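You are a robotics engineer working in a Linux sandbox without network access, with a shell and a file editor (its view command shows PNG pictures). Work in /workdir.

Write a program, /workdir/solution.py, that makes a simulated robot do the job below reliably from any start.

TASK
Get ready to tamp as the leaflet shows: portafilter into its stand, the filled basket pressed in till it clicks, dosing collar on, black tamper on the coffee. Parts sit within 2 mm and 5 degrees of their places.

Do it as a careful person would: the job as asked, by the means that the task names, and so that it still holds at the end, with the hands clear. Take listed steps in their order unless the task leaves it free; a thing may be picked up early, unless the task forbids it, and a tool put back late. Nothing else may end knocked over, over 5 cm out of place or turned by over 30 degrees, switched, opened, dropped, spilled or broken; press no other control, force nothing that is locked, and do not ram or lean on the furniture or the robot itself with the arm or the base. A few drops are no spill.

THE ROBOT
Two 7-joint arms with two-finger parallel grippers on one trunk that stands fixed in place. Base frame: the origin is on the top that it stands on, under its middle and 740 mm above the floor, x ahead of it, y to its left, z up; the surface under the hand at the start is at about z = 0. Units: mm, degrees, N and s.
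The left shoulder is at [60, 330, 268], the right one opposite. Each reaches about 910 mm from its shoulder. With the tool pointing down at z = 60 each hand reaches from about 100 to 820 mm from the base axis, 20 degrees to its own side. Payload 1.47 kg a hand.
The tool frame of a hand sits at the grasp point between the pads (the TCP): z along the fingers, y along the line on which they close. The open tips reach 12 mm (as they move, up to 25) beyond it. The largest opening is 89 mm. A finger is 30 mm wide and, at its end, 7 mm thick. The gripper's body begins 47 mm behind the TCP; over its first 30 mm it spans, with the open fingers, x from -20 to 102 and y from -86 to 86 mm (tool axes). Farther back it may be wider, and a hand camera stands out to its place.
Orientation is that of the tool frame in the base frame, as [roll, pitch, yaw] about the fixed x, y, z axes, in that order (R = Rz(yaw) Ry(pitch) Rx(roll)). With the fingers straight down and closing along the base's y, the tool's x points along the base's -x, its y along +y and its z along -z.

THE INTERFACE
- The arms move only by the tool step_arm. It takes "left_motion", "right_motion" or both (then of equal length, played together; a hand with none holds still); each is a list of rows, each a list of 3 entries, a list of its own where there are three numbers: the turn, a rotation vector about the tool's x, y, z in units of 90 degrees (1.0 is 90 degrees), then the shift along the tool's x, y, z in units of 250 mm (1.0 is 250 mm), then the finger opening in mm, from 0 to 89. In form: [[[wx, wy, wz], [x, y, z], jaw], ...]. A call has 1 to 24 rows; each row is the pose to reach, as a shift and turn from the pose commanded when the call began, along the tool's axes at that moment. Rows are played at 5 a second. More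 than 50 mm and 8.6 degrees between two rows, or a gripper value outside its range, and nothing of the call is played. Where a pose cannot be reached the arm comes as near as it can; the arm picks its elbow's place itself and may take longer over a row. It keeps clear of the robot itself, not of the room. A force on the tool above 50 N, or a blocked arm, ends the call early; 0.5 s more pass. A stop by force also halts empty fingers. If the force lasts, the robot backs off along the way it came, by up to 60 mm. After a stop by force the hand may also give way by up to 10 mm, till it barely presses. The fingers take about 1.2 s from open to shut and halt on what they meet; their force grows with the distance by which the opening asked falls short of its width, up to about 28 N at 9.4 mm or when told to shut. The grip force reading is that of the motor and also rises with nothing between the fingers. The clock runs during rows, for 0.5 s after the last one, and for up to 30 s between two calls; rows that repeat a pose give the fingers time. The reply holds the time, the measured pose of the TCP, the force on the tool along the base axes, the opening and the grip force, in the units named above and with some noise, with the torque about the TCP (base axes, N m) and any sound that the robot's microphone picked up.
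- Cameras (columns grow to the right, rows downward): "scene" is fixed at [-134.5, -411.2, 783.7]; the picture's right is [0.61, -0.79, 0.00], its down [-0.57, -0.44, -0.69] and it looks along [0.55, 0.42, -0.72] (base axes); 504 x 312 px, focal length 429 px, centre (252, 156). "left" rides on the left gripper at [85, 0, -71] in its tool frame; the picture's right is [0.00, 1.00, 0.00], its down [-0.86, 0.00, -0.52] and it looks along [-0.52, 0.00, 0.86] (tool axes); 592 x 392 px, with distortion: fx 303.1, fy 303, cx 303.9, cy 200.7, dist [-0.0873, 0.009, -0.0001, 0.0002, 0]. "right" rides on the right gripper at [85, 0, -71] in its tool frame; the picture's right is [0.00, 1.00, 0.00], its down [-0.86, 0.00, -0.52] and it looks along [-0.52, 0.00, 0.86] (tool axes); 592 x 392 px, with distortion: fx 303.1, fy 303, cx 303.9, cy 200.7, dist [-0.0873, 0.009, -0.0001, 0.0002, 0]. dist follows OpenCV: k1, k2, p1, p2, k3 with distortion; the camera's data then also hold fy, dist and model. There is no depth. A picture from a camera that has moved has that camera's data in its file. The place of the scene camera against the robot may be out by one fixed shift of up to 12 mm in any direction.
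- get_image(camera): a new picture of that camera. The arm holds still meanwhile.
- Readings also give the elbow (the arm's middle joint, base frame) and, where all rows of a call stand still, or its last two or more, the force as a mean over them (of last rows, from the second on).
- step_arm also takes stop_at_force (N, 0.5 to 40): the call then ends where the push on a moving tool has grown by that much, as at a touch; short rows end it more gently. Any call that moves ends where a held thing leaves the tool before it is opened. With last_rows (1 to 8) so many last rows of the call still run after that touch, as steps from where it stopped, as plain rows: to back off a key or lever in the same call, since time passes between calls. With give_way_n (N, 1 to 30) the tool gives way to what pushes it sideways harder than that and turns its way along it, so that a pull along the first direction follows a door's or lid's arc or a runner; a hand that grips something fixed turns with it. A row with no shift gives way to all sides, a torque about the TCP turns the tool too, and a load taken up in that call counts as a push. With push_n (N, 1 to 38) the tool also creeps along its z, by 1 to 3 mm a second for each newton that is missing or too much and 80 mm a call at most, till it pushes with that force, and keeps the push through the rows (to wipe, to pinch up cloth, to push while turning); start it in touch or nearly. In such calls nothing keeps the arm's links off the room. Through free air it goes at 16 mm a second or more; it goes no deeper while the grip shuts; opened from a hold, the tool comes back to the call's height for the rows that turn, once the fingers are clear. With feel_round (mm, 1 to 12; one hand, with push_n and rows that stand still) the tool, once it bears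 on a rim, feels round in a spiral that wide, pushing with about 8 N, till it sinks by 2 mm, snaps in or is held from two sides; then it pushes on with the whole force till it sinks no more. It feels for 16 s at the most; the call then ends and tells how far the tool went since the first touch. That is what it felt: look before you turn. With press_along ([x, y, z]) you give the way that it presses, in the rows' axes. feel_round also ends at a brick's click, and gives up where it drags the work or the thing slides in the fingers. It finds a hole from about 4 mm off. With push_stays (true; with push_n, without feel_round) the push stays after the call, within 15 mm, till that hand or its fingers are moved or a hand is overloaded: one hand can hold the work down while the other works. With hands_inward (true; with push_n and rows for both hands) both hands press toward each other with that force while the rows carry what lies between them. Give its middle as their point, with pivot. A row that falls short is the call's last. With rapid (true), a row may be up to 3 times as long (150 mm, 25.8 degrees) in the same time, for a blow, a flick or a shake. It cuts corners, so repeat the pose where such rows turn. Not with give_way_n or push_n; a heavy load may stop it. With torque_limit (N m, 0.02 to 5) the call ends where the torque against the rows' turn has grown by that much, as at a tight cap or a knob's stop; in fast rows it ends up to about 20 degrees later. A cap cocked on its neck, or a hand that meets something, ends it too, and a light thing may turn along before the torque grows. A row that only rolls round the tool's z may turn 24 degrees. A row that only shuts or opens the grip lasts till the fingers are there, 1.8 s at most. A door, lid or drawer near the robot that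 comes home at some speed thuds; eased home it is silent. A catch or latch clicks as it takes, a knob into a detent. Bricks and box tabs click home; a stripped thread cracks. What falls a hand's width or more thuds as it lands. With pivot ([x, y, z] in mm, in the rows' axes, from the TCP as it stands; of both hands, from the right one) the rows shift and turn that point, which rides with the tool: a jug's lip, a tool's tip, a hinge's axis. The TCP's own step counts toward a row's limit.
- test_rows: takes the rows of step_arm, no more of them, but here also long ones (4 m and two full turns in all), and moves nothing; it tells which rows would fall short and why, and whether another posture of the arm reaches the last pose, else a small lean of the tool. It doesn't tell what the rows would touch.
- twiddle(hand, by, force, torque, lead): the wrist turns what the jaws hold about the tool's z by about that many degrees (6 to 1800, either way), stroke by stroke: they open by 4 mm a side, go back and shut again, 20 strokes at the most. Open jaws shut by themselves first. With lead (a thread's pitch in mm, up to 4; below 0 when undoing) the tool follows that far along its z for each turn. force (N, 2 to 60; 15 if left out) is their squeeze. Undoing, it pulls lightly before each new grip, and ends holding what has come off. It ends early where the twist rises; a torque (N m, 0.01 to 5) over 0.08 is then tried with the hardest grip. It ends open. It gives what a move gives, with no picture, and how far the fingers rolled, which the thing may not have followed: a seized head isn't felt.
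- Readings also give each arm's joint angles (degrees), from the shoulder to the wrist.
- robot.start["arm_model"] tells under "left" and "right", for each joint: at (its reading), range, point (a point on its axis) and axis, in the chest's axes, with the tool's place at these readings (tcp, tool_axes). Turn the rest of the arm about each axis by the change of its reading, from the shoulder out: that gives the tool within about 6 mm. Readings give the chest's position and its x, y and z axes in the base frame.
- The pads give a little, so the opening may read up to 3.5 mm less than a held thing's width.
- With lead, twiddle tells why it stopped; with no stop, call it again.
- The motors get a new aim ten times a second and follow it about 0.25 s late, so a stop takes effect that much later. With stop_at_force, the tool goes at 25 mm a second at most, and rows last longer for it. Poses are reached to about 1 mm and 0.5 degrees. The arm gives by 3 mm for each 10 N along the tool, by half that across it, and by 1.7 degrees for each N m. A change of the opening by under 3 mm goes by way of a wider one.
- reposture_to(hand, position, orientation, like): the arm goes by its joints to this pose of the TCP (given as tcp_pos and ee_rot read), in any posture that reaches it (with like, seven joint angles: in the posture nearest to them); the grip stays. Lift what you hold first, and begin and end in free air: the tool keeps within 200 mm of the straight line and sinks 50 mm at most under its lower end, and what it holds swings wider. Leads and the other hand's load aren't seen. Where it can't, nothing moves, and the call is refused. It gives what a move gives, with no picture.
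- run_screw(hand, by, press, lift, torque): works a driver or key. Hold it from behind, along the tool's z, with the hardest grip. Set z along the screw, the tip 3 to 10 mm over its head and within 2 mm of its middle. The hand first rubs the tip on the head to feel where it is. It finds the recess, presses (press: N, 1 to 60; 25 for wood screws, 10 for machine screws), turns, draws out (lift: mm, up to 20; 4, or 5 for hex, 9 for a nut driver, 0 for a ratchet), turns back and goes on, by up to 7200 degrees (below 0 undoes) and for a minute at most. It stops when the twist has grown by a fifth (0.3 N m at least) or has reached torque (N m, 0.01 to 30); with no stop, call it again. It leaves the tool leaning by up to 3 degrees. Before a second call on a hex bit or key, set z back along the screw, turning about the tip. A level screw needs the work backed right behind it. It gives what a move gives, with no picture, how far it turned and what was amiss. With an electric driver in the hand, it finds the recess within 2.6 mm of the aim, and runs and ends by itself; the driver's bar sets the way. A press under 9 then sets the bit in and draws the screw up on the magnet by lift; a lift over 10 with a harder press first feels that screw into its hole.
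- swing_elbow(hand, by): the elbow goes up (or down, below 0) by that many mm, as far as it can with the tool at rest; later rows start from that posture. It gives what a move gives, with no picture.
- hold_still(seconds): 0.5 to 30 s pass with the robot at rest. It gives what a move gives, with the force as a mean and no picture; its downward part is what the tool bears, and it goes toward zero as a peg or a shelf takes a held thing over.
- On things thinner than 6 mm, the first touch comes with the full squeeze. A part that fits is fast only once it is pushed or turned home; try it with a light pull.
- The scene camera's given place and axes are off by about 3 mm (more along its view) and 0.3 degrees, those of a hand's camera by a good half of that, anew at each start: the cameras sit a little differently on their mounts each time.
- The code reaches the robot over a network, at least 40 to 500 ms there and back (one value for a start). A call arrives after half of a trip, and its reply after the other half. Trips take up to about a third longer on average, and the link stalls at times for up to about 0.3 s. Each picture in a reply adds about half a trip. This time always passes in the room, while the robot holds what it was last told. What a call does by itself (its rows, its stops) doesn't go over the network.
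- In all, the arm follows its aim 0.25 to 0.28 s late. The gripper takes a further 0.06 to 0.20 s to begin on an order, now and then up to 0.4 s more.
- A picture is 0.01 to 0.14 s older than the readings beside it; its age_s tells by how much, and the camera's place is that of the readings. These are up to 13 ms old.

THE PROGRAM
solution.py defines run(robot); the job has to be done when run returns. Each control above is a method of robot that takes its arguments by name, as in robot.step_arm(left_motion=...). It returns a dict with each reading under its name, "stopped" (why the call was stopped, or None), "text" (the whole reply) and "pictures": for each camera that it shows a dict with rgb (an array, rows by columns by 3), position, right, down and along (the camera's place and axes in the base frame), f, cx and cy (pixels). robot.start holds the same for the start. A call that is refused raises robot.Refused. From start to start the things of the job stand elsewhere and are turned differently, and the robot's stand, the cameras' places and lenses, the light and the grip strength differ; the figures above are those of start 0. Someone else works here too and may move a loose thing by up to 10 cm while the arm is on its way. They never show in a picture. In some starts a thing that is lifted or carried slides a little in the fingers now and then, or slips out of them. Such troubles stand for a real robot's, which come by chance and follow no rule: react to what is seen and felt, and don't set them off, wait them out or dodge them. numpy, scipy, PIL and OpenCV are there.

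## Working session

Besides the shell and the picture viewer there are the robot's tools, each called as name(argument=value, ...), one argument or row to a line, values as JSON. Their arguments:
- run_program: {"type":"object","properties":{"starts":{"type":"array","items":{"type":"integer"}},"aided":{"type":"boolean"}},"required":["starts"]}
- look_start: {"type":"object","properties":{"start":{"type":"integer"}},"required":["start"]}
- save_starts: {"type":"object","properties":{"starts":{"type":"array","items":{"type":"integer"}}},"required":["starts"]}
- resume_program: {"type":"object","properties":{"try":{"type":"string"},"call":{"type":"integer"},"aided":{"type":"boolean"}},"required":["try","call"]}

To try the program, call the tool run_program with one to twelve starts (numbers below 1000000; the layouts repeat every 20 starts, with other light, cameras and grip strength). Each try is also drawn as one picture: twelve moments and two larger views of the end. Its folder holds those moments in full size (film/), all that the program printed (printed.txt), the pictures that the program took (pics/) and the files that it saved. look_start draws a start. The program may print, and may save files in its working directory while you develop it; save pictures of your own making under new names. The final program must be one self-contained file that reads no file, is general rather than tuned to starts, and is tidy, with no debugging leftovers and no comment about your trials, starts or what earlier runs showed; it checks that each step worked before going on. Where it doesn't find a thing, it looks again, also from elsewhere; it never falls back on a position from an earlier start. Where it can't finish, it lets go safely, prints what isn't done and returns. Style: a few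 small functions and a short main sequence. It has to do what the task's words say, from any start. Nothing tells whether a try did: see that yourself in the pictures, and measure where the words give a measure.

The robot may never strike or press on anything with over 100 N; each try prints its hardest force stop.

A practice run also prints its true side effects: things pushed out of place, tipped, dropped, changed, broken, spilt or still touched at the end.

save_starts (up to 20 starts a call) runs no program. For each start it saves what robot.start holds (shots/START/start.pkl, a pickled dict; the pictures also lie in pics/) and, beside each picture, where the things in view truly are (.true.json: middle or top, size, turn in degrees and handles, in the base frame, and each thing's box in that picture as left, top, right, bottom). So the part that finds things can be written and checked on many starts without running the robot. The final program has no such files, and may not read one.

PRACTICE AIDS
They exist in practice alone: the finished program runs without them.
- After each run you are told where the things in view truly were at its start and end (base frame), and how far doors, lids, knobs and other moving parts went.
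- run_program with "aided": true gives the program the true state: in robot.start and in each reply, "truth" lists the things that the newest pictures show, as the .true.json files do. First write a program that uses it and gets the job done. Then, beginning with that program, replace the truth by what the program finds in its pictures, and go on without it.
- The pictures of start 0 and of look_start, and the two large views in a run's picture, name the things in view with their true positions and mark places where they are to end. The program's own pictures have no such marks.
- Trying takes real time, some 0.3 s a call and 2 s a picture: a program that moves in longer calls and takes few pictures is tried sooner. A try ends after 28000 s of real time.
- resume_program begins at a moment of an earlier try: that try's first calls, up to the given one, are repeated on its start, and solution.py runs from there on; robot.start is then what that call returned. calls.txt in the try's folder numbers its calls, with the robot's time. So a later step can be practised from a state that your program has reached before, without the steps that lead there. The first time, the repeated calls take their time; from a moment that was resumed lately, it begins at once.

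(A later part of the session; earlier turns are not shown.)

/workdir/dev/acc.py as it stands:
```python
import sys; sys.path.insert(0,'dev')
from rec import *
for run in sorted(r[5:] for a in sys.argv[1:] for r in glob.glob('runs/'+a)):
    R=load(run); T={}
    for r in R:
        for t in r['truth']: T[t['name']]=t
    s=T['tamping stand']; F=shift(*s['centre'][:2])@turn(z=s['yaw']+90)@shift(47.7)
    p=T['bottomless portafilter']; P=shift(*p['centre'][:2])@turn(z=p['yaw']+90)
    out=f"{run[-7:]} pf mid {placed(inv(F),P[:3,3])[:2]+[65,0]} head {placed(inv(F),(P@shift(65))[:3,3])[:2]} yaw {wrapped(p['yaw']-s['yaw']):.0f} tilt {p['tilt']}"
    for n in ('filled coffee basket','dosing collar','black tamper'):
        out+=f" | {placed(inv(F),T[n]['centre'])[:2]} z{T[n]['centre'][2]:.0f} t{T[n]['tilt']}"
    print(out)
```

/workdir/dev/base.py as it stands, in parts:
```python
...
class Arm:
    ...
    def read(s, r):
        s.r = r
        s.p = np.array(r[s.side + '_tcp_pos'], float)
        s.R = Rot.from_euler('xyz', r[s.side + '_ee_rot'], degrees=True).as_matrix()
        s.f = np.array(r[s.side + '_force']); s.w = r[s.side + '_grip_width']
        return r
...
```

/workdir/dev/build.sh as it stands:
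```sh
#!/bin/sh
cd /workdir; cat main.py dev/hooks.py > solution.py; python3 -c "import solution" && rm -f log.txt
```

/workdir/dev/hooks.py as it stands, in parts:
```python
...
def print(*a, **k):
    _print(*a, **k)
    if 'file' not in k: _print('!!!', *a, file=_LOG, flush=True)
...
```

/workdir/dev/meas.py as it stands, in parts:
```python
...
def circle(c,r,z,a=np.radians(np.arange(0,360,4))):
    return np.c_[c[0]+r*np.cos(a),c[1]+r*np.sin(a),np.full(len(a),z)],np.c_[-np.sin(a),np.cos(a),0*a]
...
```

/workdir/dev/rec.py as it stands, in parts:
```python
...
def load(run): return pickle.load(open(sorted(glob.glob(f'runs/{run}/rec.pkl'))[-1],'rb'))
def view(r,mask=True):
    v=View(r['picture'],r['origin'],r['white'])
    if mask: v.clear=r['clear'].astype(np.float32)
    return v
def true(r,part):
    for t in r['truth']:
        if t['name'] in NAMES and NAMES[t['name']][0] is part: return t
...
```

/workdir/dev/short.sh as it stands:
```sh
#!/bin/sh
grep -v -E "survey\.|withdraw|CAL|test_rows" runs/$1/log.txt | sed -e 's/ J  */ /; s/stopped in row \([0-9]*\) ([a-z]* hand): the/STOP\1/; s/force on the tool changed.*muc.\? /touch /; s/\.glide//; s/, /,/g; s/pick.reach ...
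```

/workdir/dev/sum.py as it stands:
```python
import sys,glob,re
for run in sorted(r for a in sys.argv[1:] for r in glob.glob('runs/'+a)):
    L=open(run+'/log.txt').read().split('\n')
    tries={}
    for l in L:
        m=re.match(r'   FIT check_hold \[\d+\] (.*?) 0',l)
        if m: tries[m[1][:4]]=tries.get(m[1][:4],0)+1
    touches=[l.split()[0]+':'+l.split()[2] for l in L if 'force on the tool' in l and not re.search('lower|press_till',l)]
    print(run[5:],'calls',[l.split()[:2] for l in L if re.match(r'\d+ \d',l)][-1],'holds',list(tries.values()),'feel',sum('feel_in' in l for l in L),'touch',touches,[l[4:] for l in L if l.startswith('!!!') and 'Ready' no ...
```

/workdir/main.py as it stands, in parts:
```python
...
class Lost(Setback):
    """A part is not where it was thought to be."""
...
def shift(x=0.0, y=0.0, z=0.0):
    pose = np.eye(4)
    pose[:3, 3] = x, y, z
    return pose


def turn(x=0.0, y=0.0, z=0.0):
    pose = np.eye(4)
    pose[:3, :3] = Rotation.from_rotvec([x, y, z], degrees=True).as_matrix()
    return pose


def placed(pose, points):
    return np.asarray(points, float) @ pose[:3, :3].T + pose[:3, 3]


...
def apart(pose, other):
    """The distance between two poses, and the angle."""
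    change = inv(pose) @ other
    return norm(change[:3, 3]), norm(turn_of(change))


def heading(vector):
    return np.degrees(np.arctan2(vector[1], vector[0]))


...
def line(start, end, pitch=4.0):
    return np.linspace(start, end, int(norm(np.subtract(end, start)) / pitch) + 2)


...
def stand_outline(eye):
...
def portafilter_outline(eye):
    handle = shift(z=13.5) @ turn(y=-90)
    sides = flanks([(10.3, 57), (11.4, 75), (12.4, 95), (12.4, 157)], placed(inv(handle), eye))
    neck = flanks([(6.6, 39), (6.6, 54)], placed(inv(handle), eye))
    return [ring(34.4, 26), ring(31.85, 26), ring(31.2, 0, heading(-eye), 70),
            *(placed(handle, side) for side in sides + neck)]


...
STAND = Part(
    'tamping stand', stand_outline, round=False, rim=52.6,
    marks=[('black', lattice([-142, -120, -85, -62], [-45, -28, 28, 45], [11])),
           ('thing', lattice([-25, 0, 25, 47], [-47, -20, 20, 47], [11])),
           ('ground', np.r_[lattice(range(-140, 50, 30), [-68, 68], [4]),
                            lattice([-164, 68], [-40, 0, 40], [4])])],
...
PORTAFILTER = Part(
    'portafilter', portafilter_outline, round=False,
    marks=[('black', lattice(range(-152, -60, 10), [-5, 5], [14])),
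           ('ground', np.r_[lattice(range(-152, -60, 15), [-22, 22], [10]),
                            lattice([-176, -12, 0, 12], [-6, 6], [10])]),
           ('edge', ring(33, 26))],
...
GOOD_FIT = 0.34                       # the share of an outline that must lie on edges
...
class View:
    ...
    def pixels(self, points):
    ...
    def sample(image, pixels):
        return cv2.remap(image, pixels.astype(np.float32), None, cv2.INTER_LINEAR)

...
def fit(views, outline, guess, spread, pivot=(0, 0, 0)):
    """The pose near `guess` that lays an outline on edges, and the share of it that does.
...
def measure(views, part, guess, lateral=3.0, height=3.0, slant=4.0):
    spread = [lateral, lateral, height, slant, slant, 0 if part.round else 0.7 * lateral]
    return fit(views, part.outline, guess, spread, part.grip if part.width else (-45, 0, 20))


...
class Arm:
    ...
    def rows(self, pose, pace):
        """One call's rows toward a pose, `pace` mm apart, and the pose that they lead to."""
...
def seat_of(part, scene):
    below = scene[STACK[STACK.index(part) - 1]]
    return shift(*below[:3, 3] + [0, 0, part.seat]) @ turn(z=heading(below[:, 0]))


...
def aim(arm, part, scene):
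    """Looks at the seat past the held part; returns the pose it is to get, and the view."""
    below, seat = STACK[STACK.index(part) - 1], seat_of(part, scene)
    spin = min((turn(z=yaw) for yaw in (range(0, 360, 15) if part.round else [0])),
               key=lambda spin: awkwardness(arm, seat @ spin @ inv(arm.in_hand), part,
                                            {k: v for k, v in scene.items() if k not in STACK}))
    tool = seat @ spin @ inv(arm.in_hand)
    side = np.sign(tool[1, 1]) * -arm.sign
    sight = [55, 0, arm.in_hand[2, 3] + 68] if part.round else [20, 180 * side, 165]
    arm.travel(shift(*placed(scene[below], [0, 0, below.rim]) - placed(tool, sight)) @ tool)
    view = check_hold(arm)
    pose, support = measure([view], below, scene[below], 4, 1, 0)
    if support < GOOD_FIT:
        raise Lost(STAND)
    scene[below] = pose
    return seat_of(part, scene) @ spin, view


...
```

View /workdir/pics/a.png

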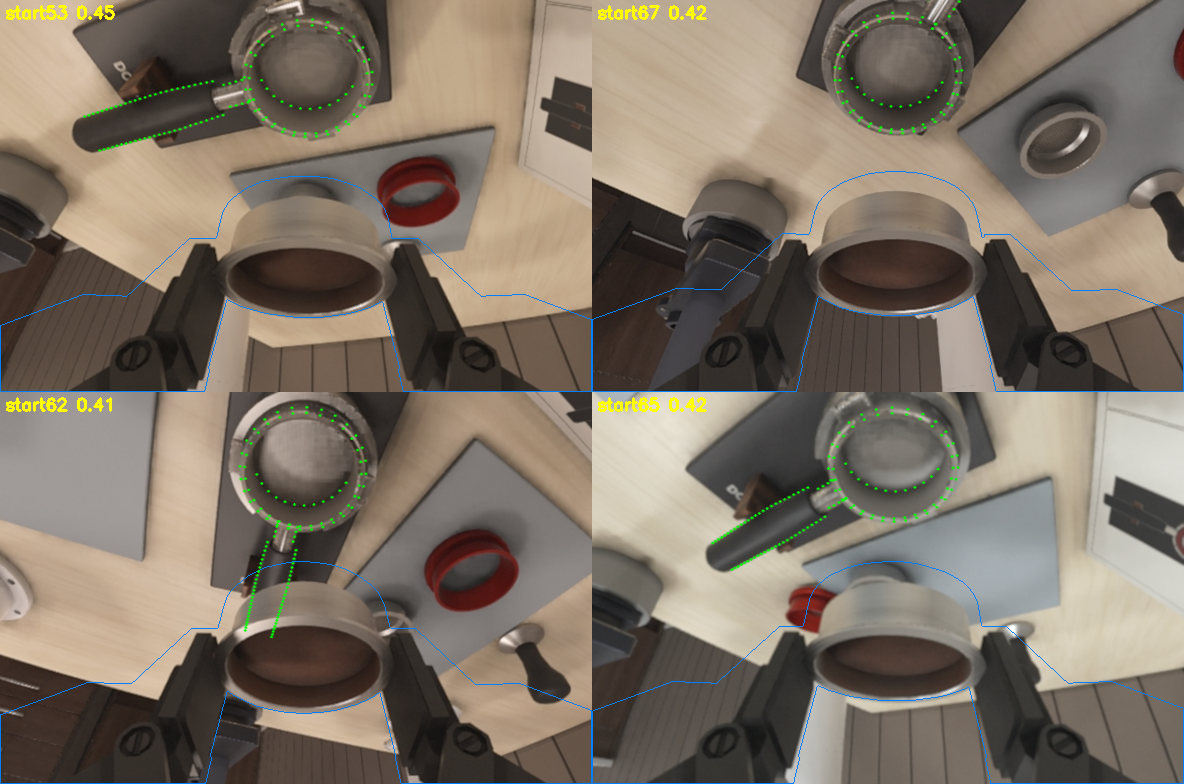

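```bash
cd /workdir && cat > dev/t_pf.py <<'E'
import sys,os; sys.path.insert(0,'dev')
from rec import *
from multiprocessing import Pool
if not os.path.exists('dev/pf_views.pkl'):
    D=[]
    for run in sorted(r[5:] for r in glob.glob('runs/0[12][13578]_*') if os.path.exists(r+'/rec.pkl') and r[5:8]>='017'):
        for i,r in enumerate(load(run)):
            for f in r['fits']:
                if f['who'] in('aim','inspect') and f['part']=='portafilter' and f['sup']>.34:
                    t=true(r,PORTAFILTER); s=true(r,STAND)
                    if t and s and t['centre'][2]>50: D.append((run,i,r,f,shift(*t['centre'])@turn(z=t['yaw']+90)@shift(65.3,0,-13),shift(*s['centre'][:2])@turn(z=s['yaw']+90)@shift(47.7)))
    pickle.dump(D,open('dev/pf_views.pkl','wb'))
D=pickle.load(open('dev/pf_views.pkl','rb')); V=[view(d[2]) for d in D]
if __name__=='__main__':
    print(len(D))
    rs=np.arange(26,48,.25); zs=np.arange(-6,30,.25); RR,ZZ=np.meshgrid(rs,zs); rows=[]
    for who in ('aim','inspect'):
        ims=[]
        for mid in (0,45,90,135,180):
            acc=np.zeros(RR.shape); n=np.zeros(RR.shape)+1e-6
            for (run,i,r,f,T,S),v in zip(D,V):
                if f['who']!=who: continue
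                h=heading(placed(inv(T),v.origin)); g=norm(np.dstack(v.slopes),axis=2); g=g/(g+.04)
                for a in (-15,-5,5,15):
                    for sg in (1,-1):
                        an=np.radians(h+sg*mid+a); px=v.pixels(placed(T,np.stack([RR*np.cos(an),RR*np.sin(an),ZZ],-1)))
                        c=v.sample(v.clear,px); acc+=c*v.sample(g,px); n+=c
            im=cv2.applyColorMap(np.clip((acc/n-.1)*520,0,255).astype(np.uint8)[::-1],cv2.COLORMAP_VIRIDIS); im=cv2.resize(im,None,fx=3,fy=3,interpolation=cv2.INTER_NEAREST)
            for r_ in range(30,48,5): cv2.line(im,(int((r_-26)*12+1),0),(int((r_-26)*12+1),500),(255,255,255),1)
            for z_ in range(0,30,10): y=int((29.75-z_)*12+1); cv2.line(im,(0,y),(400,y),(255,255,255),1)
            for r_,z_ in((34.4,26),(31.85,26),(31.2,0),(43.7,12.6),(38.3,12.7)): cv2.circle(im,(int((r_-26)*12+1),int((29.75-z_)*12+1)),3,(0,0,255),-1)
            ims.append(np.pad(im,((2,2),(2,2),(0,0))))
        rows.append(np.hstack(ims))
    cv2.imwrite('pics/a.png',np.vstack(rows))
E
python3 dev/t_pf.py
```

```text
96
```

View /workdir/pics/a.png

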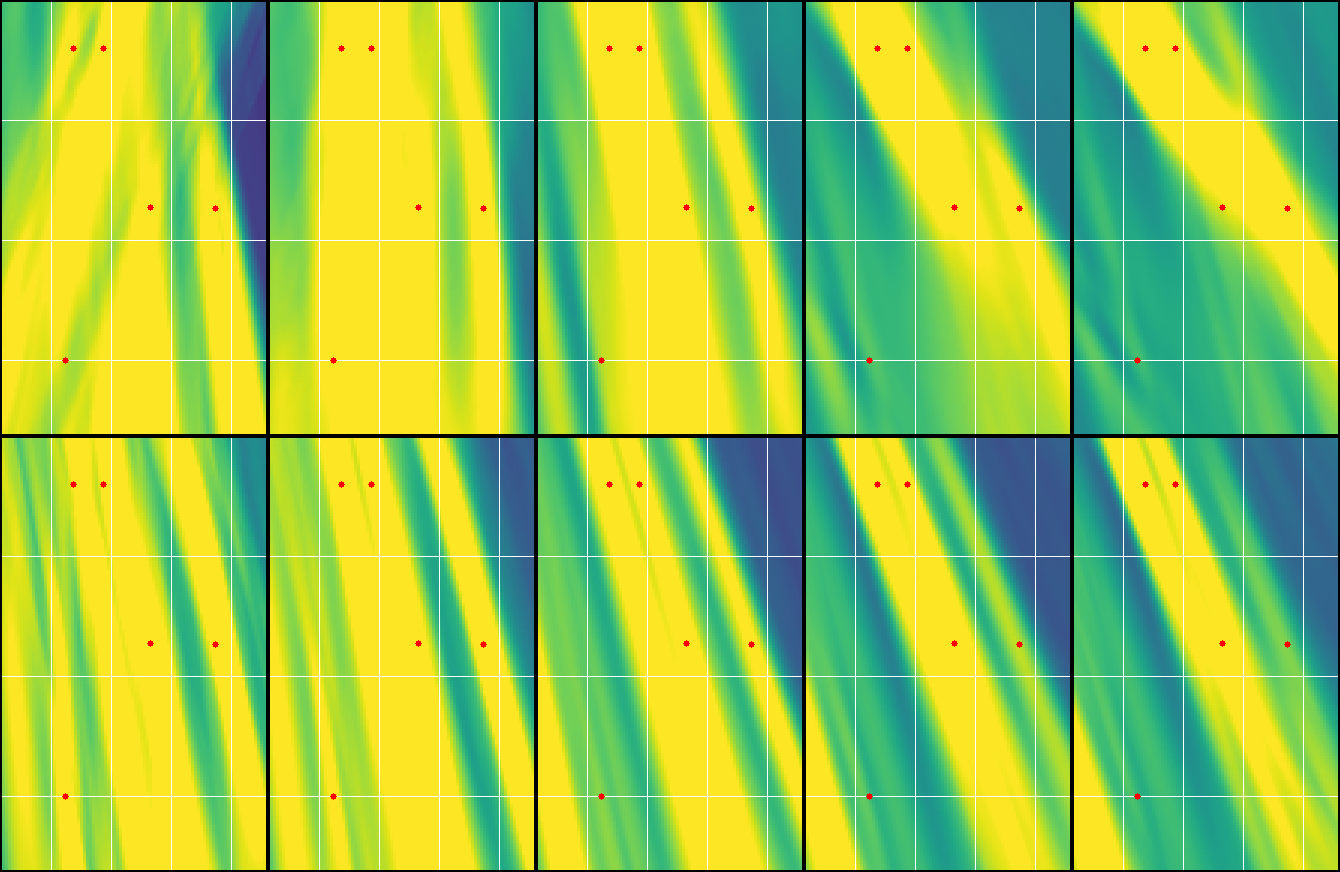

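```bash
cd /workdir && cat > dev/t_pf2.py <<'E'
import sys; sys.path.insert(0,'dev')
from t_pf import *
K=[k for k,d in enumerate(D) if d[3]['who']=='aim' and apart(d[3]['guess'],d[4])[0]<6]
down=shift(z=-40)
def stand(eye): return [placed(down,c) for c in stand_outline(eye+[0,0,40])]
def nobottom(eye): c=portafilter_outline(eye); return c[:2]+c[3:]
OUT=dict(pf=(portafilter_outline,4,PORTAFILTER.grip),pf15=(portafilter_outline,1.5,PORTAFILTER.grip),pf_head=(portafilter_outline,4,(0,0,26)),nobottom=(nobottom,4,PORTAFILTER.grip),stand=(stand,4,(-45,0,-20)),
  both=(lambda e:stand(e)+portafilter_outline(e)[:2],4,(-45,0,-20)), all=(lambda e:stand(e)+portafilter_outline(e),4,(-45,0,-20)),cup=(lambda e:stand(e)[:1]+portafilter_outline(e),4,(-45,0,-20)))
def one(a):
    k,name=a; run,i,r,f,T,S=D[k]; o,l,pv=OUT[name]
    p,s=fit([V[k]],o,f['guess'],[l,l,1,0,0,.7*l],pv)
    return *(inv(T)@p)[:2,3],*(inv(S)@p)[:2,3],s
with Pool() as P:
    for name in OUT:
        E=np.array(P.map(one,[(k,name) for k in K]))
        print(f'{name:9s} n{len(E)} vs pf mean {E[:,:2].mean(0)} rms {np.sqrt((E[:,:2]**2).sum(1).mean()):.2f} max {norm(E[:,:2],axis=1).max():.1f} | vs stand mean {E[:,2:4].mean(0)} rms {np.sqrt((E[:,2:4]**2).sum(1).mean()):.2f} max {norm(E[:,2:4],axis=1).max():.1f} | sup {E[:,4].mean():.2f} min {np.sort(E[:,4])[:3].round(2).tolist()}',flush=True)
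E
time python3 dev/t_pf2.py
```

```text
pf        n48 vs pf mean [0.6 0.1] rms 1.38 max 2.9 | vs stand mean [0.6 0.3] rms 1.68 max 3.4 | sup 0.49 min [0.37, 0.4, 0.4]
pf15      n48 vs pf mean [0.5 0.1] rms 1.23 max 2.9 | vs stand mean [0.5 0.3] rms 1.64 max 3.3 | sup 0.49 min [0.39, 0.4, 0.41]
pf_head   n48 vs pf mean [0.5 0.1] rms 1.39 max 3.2 | vs stand mean [0.5 0.3] rms 1.70 max 3.3 | sup 0.49 min [0.37, 0.42, 0.42]
nobottom  n48 vs pf mean [0.8 0.2] rms 1.55 max 3.3 | vs stand mean [0.8 0.4] rms 1.92 max 3.5 | sup 0.51 min [0.43, 0.43, 0.45]
stand     n48 vs pf mean [-0.1 -0.2] rms 0.99 max 2.0 | vs stand mean [-0.1  0. ] rms 0.87 max 1.7 | sup 0.61 min [0.4, 0.4, 0.44]
both      n48 vs pf mean [-0.1 -0.1] rms 0.98 max 2.1 | vs stand mean [-0.1  0. ] rms 0.91 max 1.8 | sup 0.53 min [0.37, 0.4, 0.41]
all       n48 vs pf mean [-0.1 -0.1] rms 0.95 max 2.0 | vs stand mean [-0.1  0. ] rms 0.93 max 1.7 | sup 0.50 min [0.39, 0.4, 0.4]
cup       n48 vs pf mean [0.1 0.1] rms 1.20 max 2.6 | vs stand mean [0.1 0.2] rms 1.28 max 3.2 | sup 0.49 min [0.38, 0.41, 0.41]
real	0m40.814s
user	1m16.523s
sys	0m1.654s
```

```bash
cd /workdir && python3 - <<'E'
s=open('main.py').read()
def rep(a,b,n=1):
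    global s
    assert s.count(a)==n,(a,s.count(a)); s=s.replace(a,b)
rep("""    pose, support = measure([view], below, scene[below], 4, 1, 0)
    if support < GOOD_FIT:
        raise Lost(STAND)
    scene[below] = pose
""","""    guide = STAND if below is PORTAFILTER else below    # steel shows poorly in the steel cup
    scene[guide], support = measure([view], guide, scene[guide], 4, 1, 0)
    if support < GOOD_FIT:
        raise Lost(STAND)
    if guide is not below:
        scene[below] = seat_of(below, scene)
""")
open('main.py','w').write(s)
E
sh dev/build.sh
```

```text
(no output)
```

run_program(
  starts=[76,77,78,79,80,81,82,83,84,85,86,87],
  aided=true,
)

```text
start 76: the program ran to its end; ended at 377 s after 220 calls; force stops 0; side effects: none; picture: runs/029_start76/film.png
truly, at the start (base frame, mm): tamping stand middle [310.0, -34.0, 28.0], turned -78.0 degrees; bottomless portafilter middle [204.0, 223.0, 21.0], turned 21.0 degrees; dosing collar middle [357.0, -166.0, 22.0], turned -175.0 degrees; black tamper middle [410.0, -272.0, 52.0], turned 161.0 degrees; tamping leaflet middle [560.0, -40.0, 133.0], turned -90.0 degrees; tamping parts board middle [294.0, 176.0, 4.0], turned -93.0 degrees; tamping fittings board middle [290.0, -240.0, 4.0], turned -90.0 degrees; empty filter basket middle [230.0, -188.0, 20.0], turned -90.0 degrees
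truly, at the end (base frame, mm): tamping stand middle [310.0, -34.0, 28.0], turned -78.0 degrees; bottomless portafilter middle [293.0, -38.0, 53.0], turned -77.0 degrees; dosing collar middle [356.0, -23.0, 75.0], turned 180.0 degrees; filled coffee basket middle [356.0, -23.0, 56.0], turned 7.0 degrees; green t-shirt middle [202.0, 583.0, 44.0], its own corners (two of the hem, then the upper outer ends) [[194.0, 677.0, 4.0], [221.0, 573.0, 2.0], [73.0, 664.0, 12.0], [262.0, 652.0, 1.0]], the middle of its top edge [170.0, 473.0, 4.0], 12% lying open; tamping fittings board middle [290.0, -240.0, 4.0], turned -90.0 degrees; empty filter basket middle [230.0, -188.0, 20.0], turned -90.0 degrees
dosing collar: the dosing collar is not where it was expected
dosing collar: the upturned collar is not where it was expected
Ready to tamp.

start 77: the program ran to its end; ended at 371 s after 221 calls; force stops 0; side effects: none; picture: runs/029_start77/film.png
truly, at the start (base frame, mm): tamping stand middle [282.0, 24.0, 28.0], turned -89.0 degrees; bottomless portafilter middle [303.0, 312.0, 21.0], turned 124.0 degrees; dosing collar middle [388.0, -94.0, 20.0], turned -91.0 degrees; black tamper middle [364.0, -202.0, 52.0], turned -157.0 degrees; filled coffee basket middle [195.0, -243.0, 20.0], turned -35.0 degrees; tamping leaflet middle [560.0, 10.0, 133.0], turned -90.0 degrees; tamping parts board middle [311.0, 229.0, 4.0], turned -83.0 degrees; tamping fittings board middle [285.0, -186.0, 4.0], turned -90.0 degrees; empty filter basket middle [225.0, -133.0, 20.0], turned -90.0 degrees
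truly, at the end (base frame, mm): tamping stand middle [282.0, 24.0, 28.0], turned -89.0 degrees; bottomless portafilter middle [264.0, 24.0, 53.0], turned -88.0 degrees; dosing collar middle [329.0, 27.0, 75.0], turned -91.0 degrees; black tamper middle [329.0, 27.0, 100.0], turned -137.0 degrees; filled coffee basket middle [329.0, 26.0, 56.0], turned -34.0 degrees; green t-shirt middle [202.0, 633.0, 44.0], its own corners (two of the hem, then the upper outer ends) [[194.0, 727.0, 4.0], [221.0, 623.0, 2.0], [73.0, 714.0, 12.0], [262.0, 702.0, 1.0]], the middle of its top edge [170.0, 523.0, 4.0], 12% lying open; tamping parts board middle [311.0, 229.0, 4.0], turned -83.0 degrees; tamping fittings board middle [285.0, -186.0, 4.0], turned -90.0 degrees
tamper: the tamper is not in the hand
Ready to tamp.

start 78: the program ran to its end; ended at 367 s after 205 calls; force stops 0; side effects: none; picture: runs/029_start78/film.png
truly, at the start (base frame, mm): tamping stand middle [351.0, 10.0, 28.0], turned -91.0 degrees; bottomless portafilter middle [260.0, 335.0, 19.0], turned -9.0 degrees; dosing collar middle [223.0, -328.0, 18.0], turned -132.0 degrees; black tamper middle [470.0, -276.0, 52.0], turned -44.0 degrees; filled coffee basket middle [172.0, -197.0, 12.0], turned -117.0 degrees; tamping leaflet middle [609.0, 24.0, 133.0], turned -88.0 degrees; tamping fittings board middle [359.0, -193.0, 4.0], turned -89.0 degrees; empty filter basket middle [298.0, -142.0, 20.0], turned -89.0 degrees; tamping parts board middle [347.0, 220.0, 4.0], turned -88.0 degrees
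truly, at the end (base frame, mm): tamping stand middle [351.0, 10.0, 28.0], turned -91.0 degrees; bottomless portafilter middle [333.0, 10.0, 53.0], turned -90.0 degrees; dosing collar middle [397.0, 11.0, 75.0], turned -88.0 degrees; black tamper middle [398.0, 11.0, 100.0], turned -30.0 degrees; filled coffee basket middle [398.0, 10.0, 56.0], turned -45.0 degrees; green t-shirt middle [252.0, 633.0, 44.0], its own corners (two of the hem, then the upper outer ends) [[244.0, 727.0, 4.0], [271.0, 623.0, 2.0], [123.0, 714.0, 12.0], [312.0, 702.0, 1.0]], the middle of its top edge [220.0, 523.0, 4.0], 12% lying open; tamping parts board middle [347.0, 220.0, 4.0], turned -88.0 degrees; tamping fittings board middle [359.0, -193.0, 4.0], turned -89.0 degrees
dosing collar: the upturned collar is not where it was expected
Ready to tamp.

start 79: the program ran to its end; ended at 366 s after 215 calls; force stops 0; side effects: none; picture: runs/029_start79/film.png
truly, at the start (base frame, mm): tamping stand middle [322.0, 18.0, 28.0], turned -83.0 degrees; bottomless portafilter middle [243.0, 324.0, 19.0], turned -37.0 degrees; dosing collar middle [426.0, -107.0, 22.0], turned -173.0 degrees; black tamper middle [426.0, -235.0, 52.0], turned -136.0 degrees; filled coffee basket middle [247.0, -264.0, 20.0], turned 95.0 degrees; tamping leaflet middle [596.0, 81.0, 133.0], turned -94.0 degrees; tamping parts board middle [330.0, 228.0, 4.0], turned -89.0 degrees; tamping fittings board middle [340.0, -190.0, 4.0], turned -90.0 degrees; empty filter basket middle [280.0, -138.0, 20.0], turned -90.0 degrees
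truly, at the end (base frame, mm): tamping stand middle [322.0, 18.0, 28.0], turned -83.0 degrees; bottomless portafilter middle [305.0, 17.0, 53.0], turned -82.0 degrees; dosing collar middle [370.0, 26.0, 75.0], turned 180.0 degrees; black tamper middle [370.0, 27.0, 100.0], turned -114.0 degrees; filled coffee basket middle [369.0, 26.0, 56.0], turned 100.0 degrees; green t-shirt middle [252.0, 633.0, 44.0], its own corners (two of the hem, then the upper outer ends) [[244.0, 727.0, 4.0], [271.0, 623.0, 2.0], [123.0, 714.0, 12.0], [312.0, 702.0, 1.0]], the middle of its top edge [220.0, 523.0, 4.0], 12% lying open; tamping parts board middle [330.0, 229.0, 4.0], turned -89.0 degrees; tamping fittings board middle [340.0, -190.0, 4.0], turned -90.0 degrees
filled basket: the filled basket is not where it was expected
Ready to tamp.

start 80: the program ran to its end; ended at 325 s after 219 calls; force stops 0; side effects: none; picture: runs/029_start80/film.png
truly, at the start (base frame, mm): tamping stand middle [353.0, 9.0, 28.0], turned -101.0 degrees; bottomless portafilter middle [325.0, 278.0, 21.0], turned -81.0 degrees; dosing collar middle [426.0, -137.0, 22.0], turned 150.0 degrees; black tamper middle [385.0, -313.0, 49.0], turned 158.0 degrees; filled coffee basket middle [260.0, -238.0, 20.0], turned -66.0 degrees; tamping leaflet middle [598.0, 1.0, 133.0], turned -92.0 degrees; tamping parts board middle [340.0, 210.0, 4.0], turned -90.0 degrees; tamping fittings board middle [340.0, -190.0, 4.0], turned -90.0 degrees; empty filter basket middle [280.0, -138.0, 20.0], turned -90.0 degrees
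truly, at the end (base frame, mm): tamping stand middle [353.0, 9.0, 28.0], turned -101.0 degrees; bottomless portafilter middle [335.0, 12.0, 53.0], turned -101.0 degrees; dosing collar middle [399.0, -1.0, 75.0], turned 153.0 degrees; filled coffee basket middle [399.0, -1.0, 56.0], turned -77.0 degrees; green t-shirt middle [252.0, 633.0, 44.0], its own corners (two of the hem, then the upper outer ends) [[244.0, 727.0, 4.0], [271.0, 623.0, 2.0], [123.0, 714.0, 12.0], [312.0, 702.0, 1.0]], the middle of its top edge [220.0, 523.0, 4.0], 12% lying open; tamping parts board middle [340.0, 210.0, 4.0], turned -90.0 degrees; tamping fittings board middle [340.0, -190.0, 4.0], turned -90.0 degrees
Ready to tamp.

start 81: the program ran to its end; ended at 315 s after 198 calls; force stops 0; side effects: none; picture: runs/029_start81/film.png
truly, at the start (base frame, mm): tamping stand middle [315.0, -39.0, 28.0], turned -89.0 degrees; bottomless portafilter middle [206.0, 101.0, 19.0], turned 76.0 degrees; dosing collar middle [398.0, -175.0, 22.0], turned -82.0 degrees; black tamper middle [411.0, -311.0, 52.0], turned 21.0 degrees; filled coffee basket middle [291.0, -364.0, 17.0], turned 129.0 degrees; tamping leaflet middle [612.0, -130.0, 133.0], turned -88.0 degrees; empty filter basket middle [284.0, -188.0, 20.0], turned -82.0 degrees; tamping fittings board middle [350.0, -232.0, 4.0], turned -82.0 degrees; tamping parts board middle [340.0, 157.0, 4.0], turned -98.0 degrees
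truly, at the end (base frame, mm): tamping stand middle [315.0, -39.0, 28.0], turned -89.0 degrees; bottomless portafilter middle [297.0, -41.0, 53.0], turned -89.0 degrees; dosing collar middle [363.0, -40.0, 75.0], turned -76.0 degrees; black tamper middle [362.0, -40.0, 100.0], turned 39.0 degrees; filled coffee basket middle [363.0, -39.0, 56.0], turned 143.0 degrees; green t-shirt middle [252.0, 583.0, 44.0], its own corners (two of the hem, then the upper outer ends) [[244.0, 677.0, 4.0], [271.0, 573.0, 2.0], [123.0, 664.0, 12.0], [312.0, 652.0, 1.0]], the middle of its top edge [220.0, 473.0, 4.0], 12% lying open; tamping fittings board middle [350.0, -232.0, 4.0], turned -82.0 degrees; empty filter basket middle [284.0, -188.0, 20.0], turned -82.0 degrees
Ready to tamp.

start 82: the program ran to its end; ended at 357 s after 195 calls; force stops 0; side effects: none; picture: runs/029_start82/film.png
truly, at the start (base frame, mm): tamping stand middle [302.0, 57.0, 28.0], turned -77.0 degrees; bottomless portafilter middle [310.0, 247.0, 21.0], turned 105.0 degrees; dosing collar middle [331.0, -114.0, 22.0], turned 3.0 degrees; black tamper middle [283.0, -280.0, 44.0], turned -132.0 degrees; filled coffee basket middle [173.0, -214.0, 20.0], turned 99.0 degrees; tamping leaflet middle [550.0, 51.0, 133.0], turned -90.0 degrees; tamping fittings board middle [290.0, -140.0, 4.0], turned -90.0 degrees; tamping parts board middle [294.0, 273.0, 4.0], turned -84.0 degrees; empty filter basket middle [230.0, -88.0, 20.0], turned -90.0 degrees
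truly, at the end (base frame, mm): tamping stand middle [302.0, 57.0, 28.0], turned -77.0 degrees; bottomless portafilter middle [285.0, 53.0, 53.0], turned -76.0 degrees; dosing collar middle [349.0, 68.0, 75.0], turned 16.0 degrees; black tamper middle [349.0, 68.0, 100.0], turned -119.0 degrees; filled coffee basket middle [349.0, 68.0, 56.0], turned 96.0 degrees; tamping parts board middle [294.0, 273.0, 4.0], turned -84.0 degrees
Ready to tamp.

start 83: the program ran to its end; ended at 347 s after 197 calls; force stops 0; side effects: none; picture: runs/029_start83/film.png
truly, at the start (base frame, mm): tamping stand middle [277.0, -30.0, 28.0], turned -88.0 degrees; bottomless portafilter middle [292.0, 274.0, 19.0], turned 23.0 degrees; dosing collar middle [181.0, -351.0, 20.0], turned -158.0 degrees; black tamper middle [394.0, -336.0, 52.0], turned -105.0 degrees; filled coffee basket middle [293.0, -310.0, 20.0], turned -21.0 degrees; tamping leaflet middle [545.0, -36.0, 133.0], turned -90.0 degrees; tamping fittings board middle [290.0, -257.0, 4.0], turned -92.0 degrees; empty filter basket middle [232.0, -203.0, 20.0], turned -92.0 degrees; tamping parts board middle [285.0, 159.0, 4.0], turned -95.0 degrees
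truly, at the end (base frame, mm): tamping stand middle [277.0, -30.0, 28.0], turned -88.0 degrees; bottomless portafilter middle [259.0, -32.0, 53.0], turned -89.0 degrees; dosing collar middle [324.0, -31.0, 75.0], turned -162.0 degrees; black tamper middle [324.0, -31.0, 100.0], turned -86.0 degrees; filled coffee basket middle [324.0, -30.0, 56.0], turned -22.0 degrees; green t-shirt middle [203.0, 583.0, 44.0], its own corners (two of the hem, then the upper outer ends) [[194.0, 677.0, 4.0], [222.0, 573.0, 2.0], [74.0, 664.0, 12.0], [262.0, 652.0, 1.0]], the middle of its top edge [170.0, 473.0, 4.0], 12% lying open; tamping fittings board middle [290.0, -257.0, 4.0], turned -92.0 degrees; empty filter basket middle [232.0, -203.0, 20.0], turned -92.0 degrees
Ready to tamp.

start 84: the program ran to its end; ended at 375 s after 204 calls; force stops 0; side effects: none; picture: runs/029_start84/film.png
truly, at the start (base frame, mm): tamping stand middle [265.0, 8.0, 28.0], turned -97.0 degrees; bottomless portafilter middle [229.0, 282.0, 21.0], turned -38.0 degrees; dosing collar middle [391.0, -150.0, 22.0], turned 104.0 degrees; filled coffee basket middle [183.0, -315.0, 17.0], turned -139.0 degrees; tamping leaflet middle [569.0, -50.0, 133.0], turned -91.0 degrees; tamping fittings board middle [290.0, -190.0, 4.0], turned -90.0 degrees; tamping parts board middle [309.0, 216.0, 4.0], turned -90.0 degrees
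truly, at the end (base frame, mm): tamping stand middle [265.0, 8.0, 28.0], turned -97.0 degrees; bottomless portafilter middle [247.0, 11.0, 53.0], turned -98.0 degrees; dosing collar middle [311.0, 2.0, 75.0], turned 97.0 degrees; black tamper middle [311.0, 2.0, 100.0], turned 71.0 degrees; filled coffee basket middle [312.0, 2.0, 56.0], turned -144.0 degrees; green t-shirt middle [202.0, 633.0, 44.0], its own corners (two of the hem, then the upper outer ends) [[194.0, 727.0, 4.0], [221.0, 623.0, 2.0], [73.0, 714.0, 12.0], [262.0, 702.0, 1.0]], the middle of its top edge [170.0, 523.0, 4.0], 12% lying open; tamping parts board middle [309.0, 216.0, 4.0], turned -90.0 degrees; tamping fittings board middle [290.0, -190.0, 4.0], turned -90.0 degrees
Ready to tamp.

start 85: the program ran to its end; ended at 420 s after 223 calls; force stops 0; side effects: none; picture: runs/029_start85/film.png
truly, at the start (base frame, mm): tamping stand middle [323.0, 3.0, 28.0], turned -87.0 degrees; bottomless portafilter middle [302.0, 178.0, 21.0], turned 55.0 degrees; dosing collar middle [186.0, -155.0, 19.0], turned -3.0 degrees; black tamper middle [399.0, -352.0, 44.0], turned -98.0 degrees; filled coffee basket middle [203.0, -273.0, 18.0], turned -102.0 degrees; tamping leaflet middle [595.0, 10.0, 133.0], turned -92.0 degrees; tamping fittings board middle [340.0, -190.0, 4.0], turned -90.0 degrees; empty filter basket middle [280.0, -138.0, 20.0], turned -90.0 degrees; tamping parts board middle [335.0, 207.0, 4.0], turned -90.0 degrees
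truly, at the end (base frame, mm): tamping stand middle [323.0, 3.0, 28.0], turned -87.0 degrees; bottomless portafilter middle [306.0, 1.0, 53.0], turned -85.0 degrees; dosing collar middle [370.0, 7.0, 75.0], turned 1.0 degrees; black tamper middle [370.0, 7.0, 100.0], turned -80.0 degrees; filled coffee basket middle [371.0, 7.0, 56.0], turned -51.0 degrees; green t-shirt middle [253.0, 633.0, 44.0], its own corners (two of the hem, then the upper outer ends) [[244.0, 727.0, 4.0], [272.0, 623.0, 2.0], [124.0, 714.0, 12.0], [312.0, 702.0, 1.0]], the middle of its top edge [220.0, 523.0, 4.0], 12% lying open; tamping parts board middle [335.0, 207.0, 4.0], turned -90.0 degrees; tamping fittings board middle [340.0, -190.0, 4.0], turned -90.0 degrees
tamper: the tamper is not in the hand
Ready to tamp.

start 86: the program ran to its end; ended at 490 s after 321 calls; force stops 0; side effects: none; picture: runs/029_start86/film.png
truly, at the start (base frame, mm): tamping stand middle [336.0, 113.0, 28.0], turned -88.0 degrees; bottomless portafilter middle [273.0, 329.0, 21.0], turned -37.0 degrees; dosing collar middle [343.0, -173.0, 22.0], turned -114.0 degrees; black tamper middle [491.0, -176.0, 48.0], turned -50.0 degrees; filled coffee basket middle [225.0, -152.0, 20.0], turned 126.0 degrees; tamping fittings board middle [341.0, -90.0, 4.0], turned -89.0 degrees; tamping leaflet middle [614.0, 95.0, 133.0], turned -88.0 degrees; tamping parts board middle [340.0, 310.0, 4.0], turned -90.0 degrees; empty filter basket middle [280.0, -39.0, 20.0], turned -89.0 degrees
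truly, at the end (base frame, mm): tamping stand middle [336.0, 113.0, 28.0], turned -88.0 degrees; bottomless portafilter middle [319.0, 111.0, 53.0], turned -87.0 degrees; dosing collar middle [384.0, 115.0, 75.0], turned -97.0 degrees; black tamper middle [385.0, 115.0, 100.0], turned -51.0 degrees; filled coffee basket middle [384.0, 115.0, 56.0], turned 115.0 degrees; tamping parts board middle [340.0, 310.0, 4.0], turned -90.0 degrees; green t-shirt middle [252.0, 733.0, 44.0], its own corners (two of the hem, then the upper outer ends) [[244.0, 827.0, 4.0], [271.0, 723.0, 2.0], [123.0, 814.0, 12.0], [312.0, 802.0, 1.0]], the middle of its top edge [220.0, 623.0, 4.0], 12% lying open
filled basket: the filled basket does not go home
Ready to tamp.

start 87: the program ran to its end; ended at 335 s after 214 calls; force stops 0; side effects: none; picture: runs/029_start87/film.png
truly, at the start (base frame, mm): tamping stand middle [301.0, 6.0, 28.0], turned 103.0 degrees; bottomless portafilter middle [240.0, 248.0, 21.0], turned 26.0 degrees; dosing collar middle [430.0, -167.0, 22.0], turned 41.0 degrees; black tamper middle [341.0, -304.0, 52.0], turned -163.0 degrees; filled coffee basket middle [218.0, -299.0, 20.0], turned 178.0 degrees; tamping leaflet middle [608.0, -17.0, 133.0], turned -93.0 degrees; tamping fittings board middle [350.0, -209.0, 4.0], turned -95.0 degrees; tamping parts board middle [332.0, 227.0, 4.0], turned -83.0 degrees; empty filter basket middle [295.0, -152.0, 20.0], turned -95.0 degrees
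truly, at the end (base frame, mm): tamping stand middle [301.0, 6.0, 28.0], turned 103.0 degrees; bottomless portafilter middle [318.0, 11.0, 53.0], turned 103.0 degrees; dosing collar middle [255.0, -4.0, 75.0], turned 39.0 degrees; black tamper middle [254.0, -3.0, 100.0], turned -135.0 degrees; filled coffee basket middle [254.0, -4.0, 56.0], turned 177.0 degrees; green t-shirt middle [252.0, 633.0, 44.0], its own corners (two of the hem, then the upper outer ends) [[244.0, 727.0, 4.0], [271.0, 623.0, 2.0], [123.0, 714.0, 12.0], [312.0, 702.0, 1.0]], the middle of its top edge [220.0, 523.0, 4.0], 12% lying open; tamping parts board middle [333.0, 227.0, 4.0], turned -83.0 degrees; tamping fittings board middle [350.0, -209.0, 4.0], turned -95.0 degrees
Ready to tamp.
```

```bash
cd /workdir && python3 dev/sum.py '029_*' | cut -c1-110; python3 dev/acc.py '029_*' | cut -c1-140; sh dev/short.sh 029_start86 | sed -n '/FIT aim.*stand.*/,/does not go home/p' | sed -n '/inspect.*portaf/,$p' | grep -E "FIT|STOP" | sed -e 's/filled basket//; s/force on the tool changed by as mu//' | cut -c1-125 | sed -n '1,2p;7,36p'
```

```text
029_start76 calls ['220', '376.9'] holds [7, 5, 5, 5] feel 0 touch [] ['dosing collar: the dosing collar is no
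029_start77 calls ['221', '371.4'] holds [7, 5, 5, 6] feel 0 touch [] ['tamper: the tamper is not in the hand'
029_start78 calls ['205', '366.8'] holds [6, 6, 5, 5] feel 0 touch [] ['dosing collar: the upturned collar is 
029_start79 calls ['215', '366.1'] holds [6, 5, 5, 5] feel 0 touch [] ['filled basket: the filled basket is no
029_start80 calls ['219', '325.0'] holds [8, 8, 5, 5] feel 0 touch [] [] OK
029_start81 calls ['198', '315.2'] holds [6, 5, 5, 5] feel 0 touch [] [] OK
029_start82 calls ['195', '356.9'] holds [6, 5, 5, 5] feel 0 touch [] [] OK
029_start83 calls ['197', '346.9'] holds [6, 5, 5, 5] feel 1 touch [] [] OK
029_start84 calls ['204', '374.5'] holds [7, 5, 5, 5] feel 0 touch [] [] OK
029_start85 calls ['223', '420.2'] holds [6, 6, 5, 6] feel 0 touch [] ['tamper: the tamper is not in the hand'
029_start86 calls ['321', '489.9'] holds [8, 25, 5, 5] feel 0 touch ['162:put_back.glide'] ['filled basket: th
029_start87 calls ['214', '335.4'] holds [6, 8, 5, 5] feel 0 touch [] [] OK
start76 pf mid [-0.2 -0.4] head [-0.2  0.8] yaw 1 tilt 0 | [-0.4  1.2] z56 t0 | [-0.4  1.2] z75 t0 | [-0.4  1.2] z100 t0
start77 pf mid [-0.7  0.3] head [-0.7  1.4] yaw 1 tilt 0 | [-0.7  1.2] z56 t0 | [-0.7  2.2] z75 t0 | [-0.7  2.2] z100 t0
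start78 pf mid [-0.7 -0.3] head [-0.7  0.8] yaw 1 tilt 0 | [-0.7  0.8] z56 t0 | [-1.7  1.8] z75 t0 | [-0.7  1.8] z100 t0
start79 pf mid [0.3 1.1] head [0.3 2.2] yaw 1 tilt 0 | [-0.1  2.2] z56 t0 | [0.9 2.1] z75 t0 | [1.  3.1] z100 t0
start80 pf mid [-0.9 -0.5] head [-0.9 -0.5] yaw 0 tilt 0 | [-0.6 -1. ] z56 t0 | [-0.6 -1. ] z75 t0 | [-0.8 -0.1] z100 t0
start81 pf mid [-0.7 -1.7] head [-0.7 -1.7] yaw 0 tilt 0 | [ 0.3 -0.8] z56 t0 | [ 0.3 -1.8] z75 t0 | [-0.7 -1.8] z100 t0
start82 pf mid [-0.2 -0.1] head [-0.2  1.1] yaw 1 tilt 0 | [0.6 0.1] z56 t0 | [0.6 0.1] z75 t0 | [0.6 0.1] z100 t0
start83 pf mid [-0.8 -1.4] head [-0.8 -2.5] yaw -1 tilt 0 | [-0.7 -1.6] z56 t0 | [-0.8 -2.6] z75 t0 | [-0.8 -2.6] z100 t0
start84 pf mid [-0.9  0.8] head [-0.9 -0.4] yaw -1 tilt 0 | [-0.3 -0.2] z56 t0 | [-1.3 -0.3] z75 t0 | [-1.3 -0.3] z100 t0
start85 pf mid [ 0.2 -1.1] head [0.2 1.2] yaw 2 tilt 0 | [0.4 1.5] z56 t0 | [-0.6  1.5] z75 t0 | [-0.6  1.5] z100 t0
start86 pf mid [ 0.2 -1.4] head [ 0.2 -0.3] yaw 1 tilt 0 | [0.3 0.3] z56 t0 | [0.3 0.3] z75 t0 | [1.3 0.3] z100 t0
start87 pf mid [-0.4 -1. ] head [-0.4 -1. ] yaw 0 tilt 0 | [ 0.3 -0.8] z56 t0 | [-0.6 -0.6] z75 t0 | [ 0.1 -1.8] z100 t0
   FIT inspect [12] portafilter 0.58 [384.  115.9  40.8] tilt 0.6 moved [2.1 0.6] ERR [-0.   0.3  0.2  0.1  0.6]
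   FIT hover_over [15]  1.61 [ 225.5 -152.8    7.4] tilt 1.5 moved [5.  1.5] ERR [ 0.2 -0.6 -0.6  0.   1.5]
   FIT check_hold [19]  0.71 [361.4 166.3 134.5] tilt 3.4 moved [2.4 3.6] ERR [ 0.1 -0.5  0.5  0.  -0.6]
   FIT aim [19] tamping stand 0.64 [383.8 114.4  -0.9] tilt 0.0 moved [0.4 0.6] ERR [ 0.1 -0.5 -0.9  0.3  0. ]
   FIT check_hold [20]  0.71 [382.7 114.5  72.2] tilt 0.4 moved [0.2 0.4] ERR [-0.2 -0.5  0.2  0.  -0.6]
94 154.0 put.lower r [383.1,113.1,89.6] [-173.4,-0.2,-72.9] F [0.0,0.4,0.9] w 67.1 STOP17  
   FIT check_hold [21]  0.68 [383.9 114.4  72.5] tilt 0.4 moved [0.3 0.3] ERR [-0.2 -0.6  0.5  0.   0.4]
99 161.7 put.lower r [384.3,114.4,89.7] [-173.4,0.3,-72.4] F [-0.3,-1.1,0.4] w 67.1 STOP18  
   FIT check_hold [22]  0.73 [385.5 114.2  72.3] tilt 0.2 moved [0.1 0.1] ERR [-0.5 -0.8  0.3  0.  -0.8]
104 169.2 put.lower r [382.0,114.9,89.6] [-173.4,0.1,-72.8] F [0.6,-0.2,0.7] w 67.1 STOP17  
   FIT check_hold [23]  0.68 [383.1 115.1  71.4] tilt 0.3 moved [0.1 0.2] ERR [-1.  -1.   0.4  0.  -0.7]
109 176.8 put.lower r [382.2,112.5,89.2] [-173.4,0.1,-72.8] F [-0.9,0.0,0.3] w 67.1 STOP18  
   FIT check_hold [24]  0.65 [383.4 112.9  72.5] tilt 0.3 moved [0.1 0.2] ERR [-0.5 -0.   0.5  0.  -0.7]
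114 183.2 put.lower r [383.6,114.6,96.0] [-173.7,0.2,-72.8] F [-0.5,-0.5,0.4] w 67.1 STOP11  
   FIT check_hold [25]  0.66 [384.1 114.8  72.9] tilt 0.2 moved [0.3 0.1] ERR [ 0.2 -1.1  0.9  0.  -0.8]
119 190.6 put.lower r [382.2,114.2,89.3] [-173.7,0.2,-72.3] F [0.3,0.7,0.8] w 67.1 STOP18  
   FIT check_hold [26]  0.65 [382.1 114.1  71.6] tilt 0.3 moved [0.2 0.1] ERR [ 0.2 -0.9  0.6  0.  -0.7]
124 196.7 put.lower r [384.0,113.1,95.9] [-173.2,0.6,-72.8] F [-1.2,-0.3,-0.3] w 67.1 STOP11  
   FIT check_hold [27]  0.68 [384.5 113.   72.3] tilt 0.4 moved [0.2 0.1] ERR [-0.5 -1.1  0.3  0.  -0.6]
129 202.7 put.lower r [385.1,114.1,97.1] [-173.2,0.1,-72.8] F [-0.6,-0.2,0.2] w 67.1 STOP11  
   FIT check_hold [28]  0.67 [386.  114.5  73.2] tilt 0.2 moved [0. 0.] ERR [-1.  -0.5  0.2  0.  -0.8]
134 209.1 put.lower r [382.3,114.9,95.2] [-173.2,0.6,-72.8] F [-0.1,0.1,-1.3] w 67.1 STOP13  
   FIT check_hold [29]  0.68 [383.2 115.8  72.8] tilt 0.4 moved [0.2 0.1] ERR [-0.8 -0.3  0.8  0.  -0.6]
139 216.6 put.lower r [382.1,111.7,89.1] [-173.8,0.2,-72.3] F [-0.2,-0.3,-0.3] w 67.1 STOP18  
   FIT check_hold [30]  0.69 [383.2 112.4  71.9] tilt 0.4 moved [0.2 0.1] ERR [-0.8 -0.6  0.9  0.  -0.6]
144 222.3 put.lower r [384.7,115.4,98.4] [-173.2,0.1,-72.8] F [-0.1,0.1,0.9] w 67.1 STOP8 touch 
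   FIT check_hold [31]  0.68 [384.8 116.9  71.8] tilt 0.1 moved [0.3 0.2] ERR [-0.3 -0.1  0.8  0.  -0.9]
149 228.4 put.lower r [380.9,113.5,96.2] [-173.2,0.1,-72.8] F [0.3,-0.1,1.2] w 67.1 STOP11  
   FIT check_hold [32]  0.65 [381.  113.9  72.5] tilt 0.2 moved [0.1 0.1] ERR [ 0.  -0.1  0.5  0.  -0.8]
154 234.8 put.lower r [384.2,112.3,96.4] [-173.3,0.1,-72.8] F [0.2,-0.8,0.1] w 67.1 STOP12  
   FIT aim [37] tamping stand 0.69 [383.8 114.5  -0.9] tilt 0.0 moved [0.1 0.1] ERR [ 0.1 -0.4 -0.9  0.2  0. ]
   FIT check_hold [38]  0.67 [384.1 114.9  72.6] tilt 0.0 moved [0.1 0.1] ERR [ 0.1 -0.1  0.6  0.   0. ]
```

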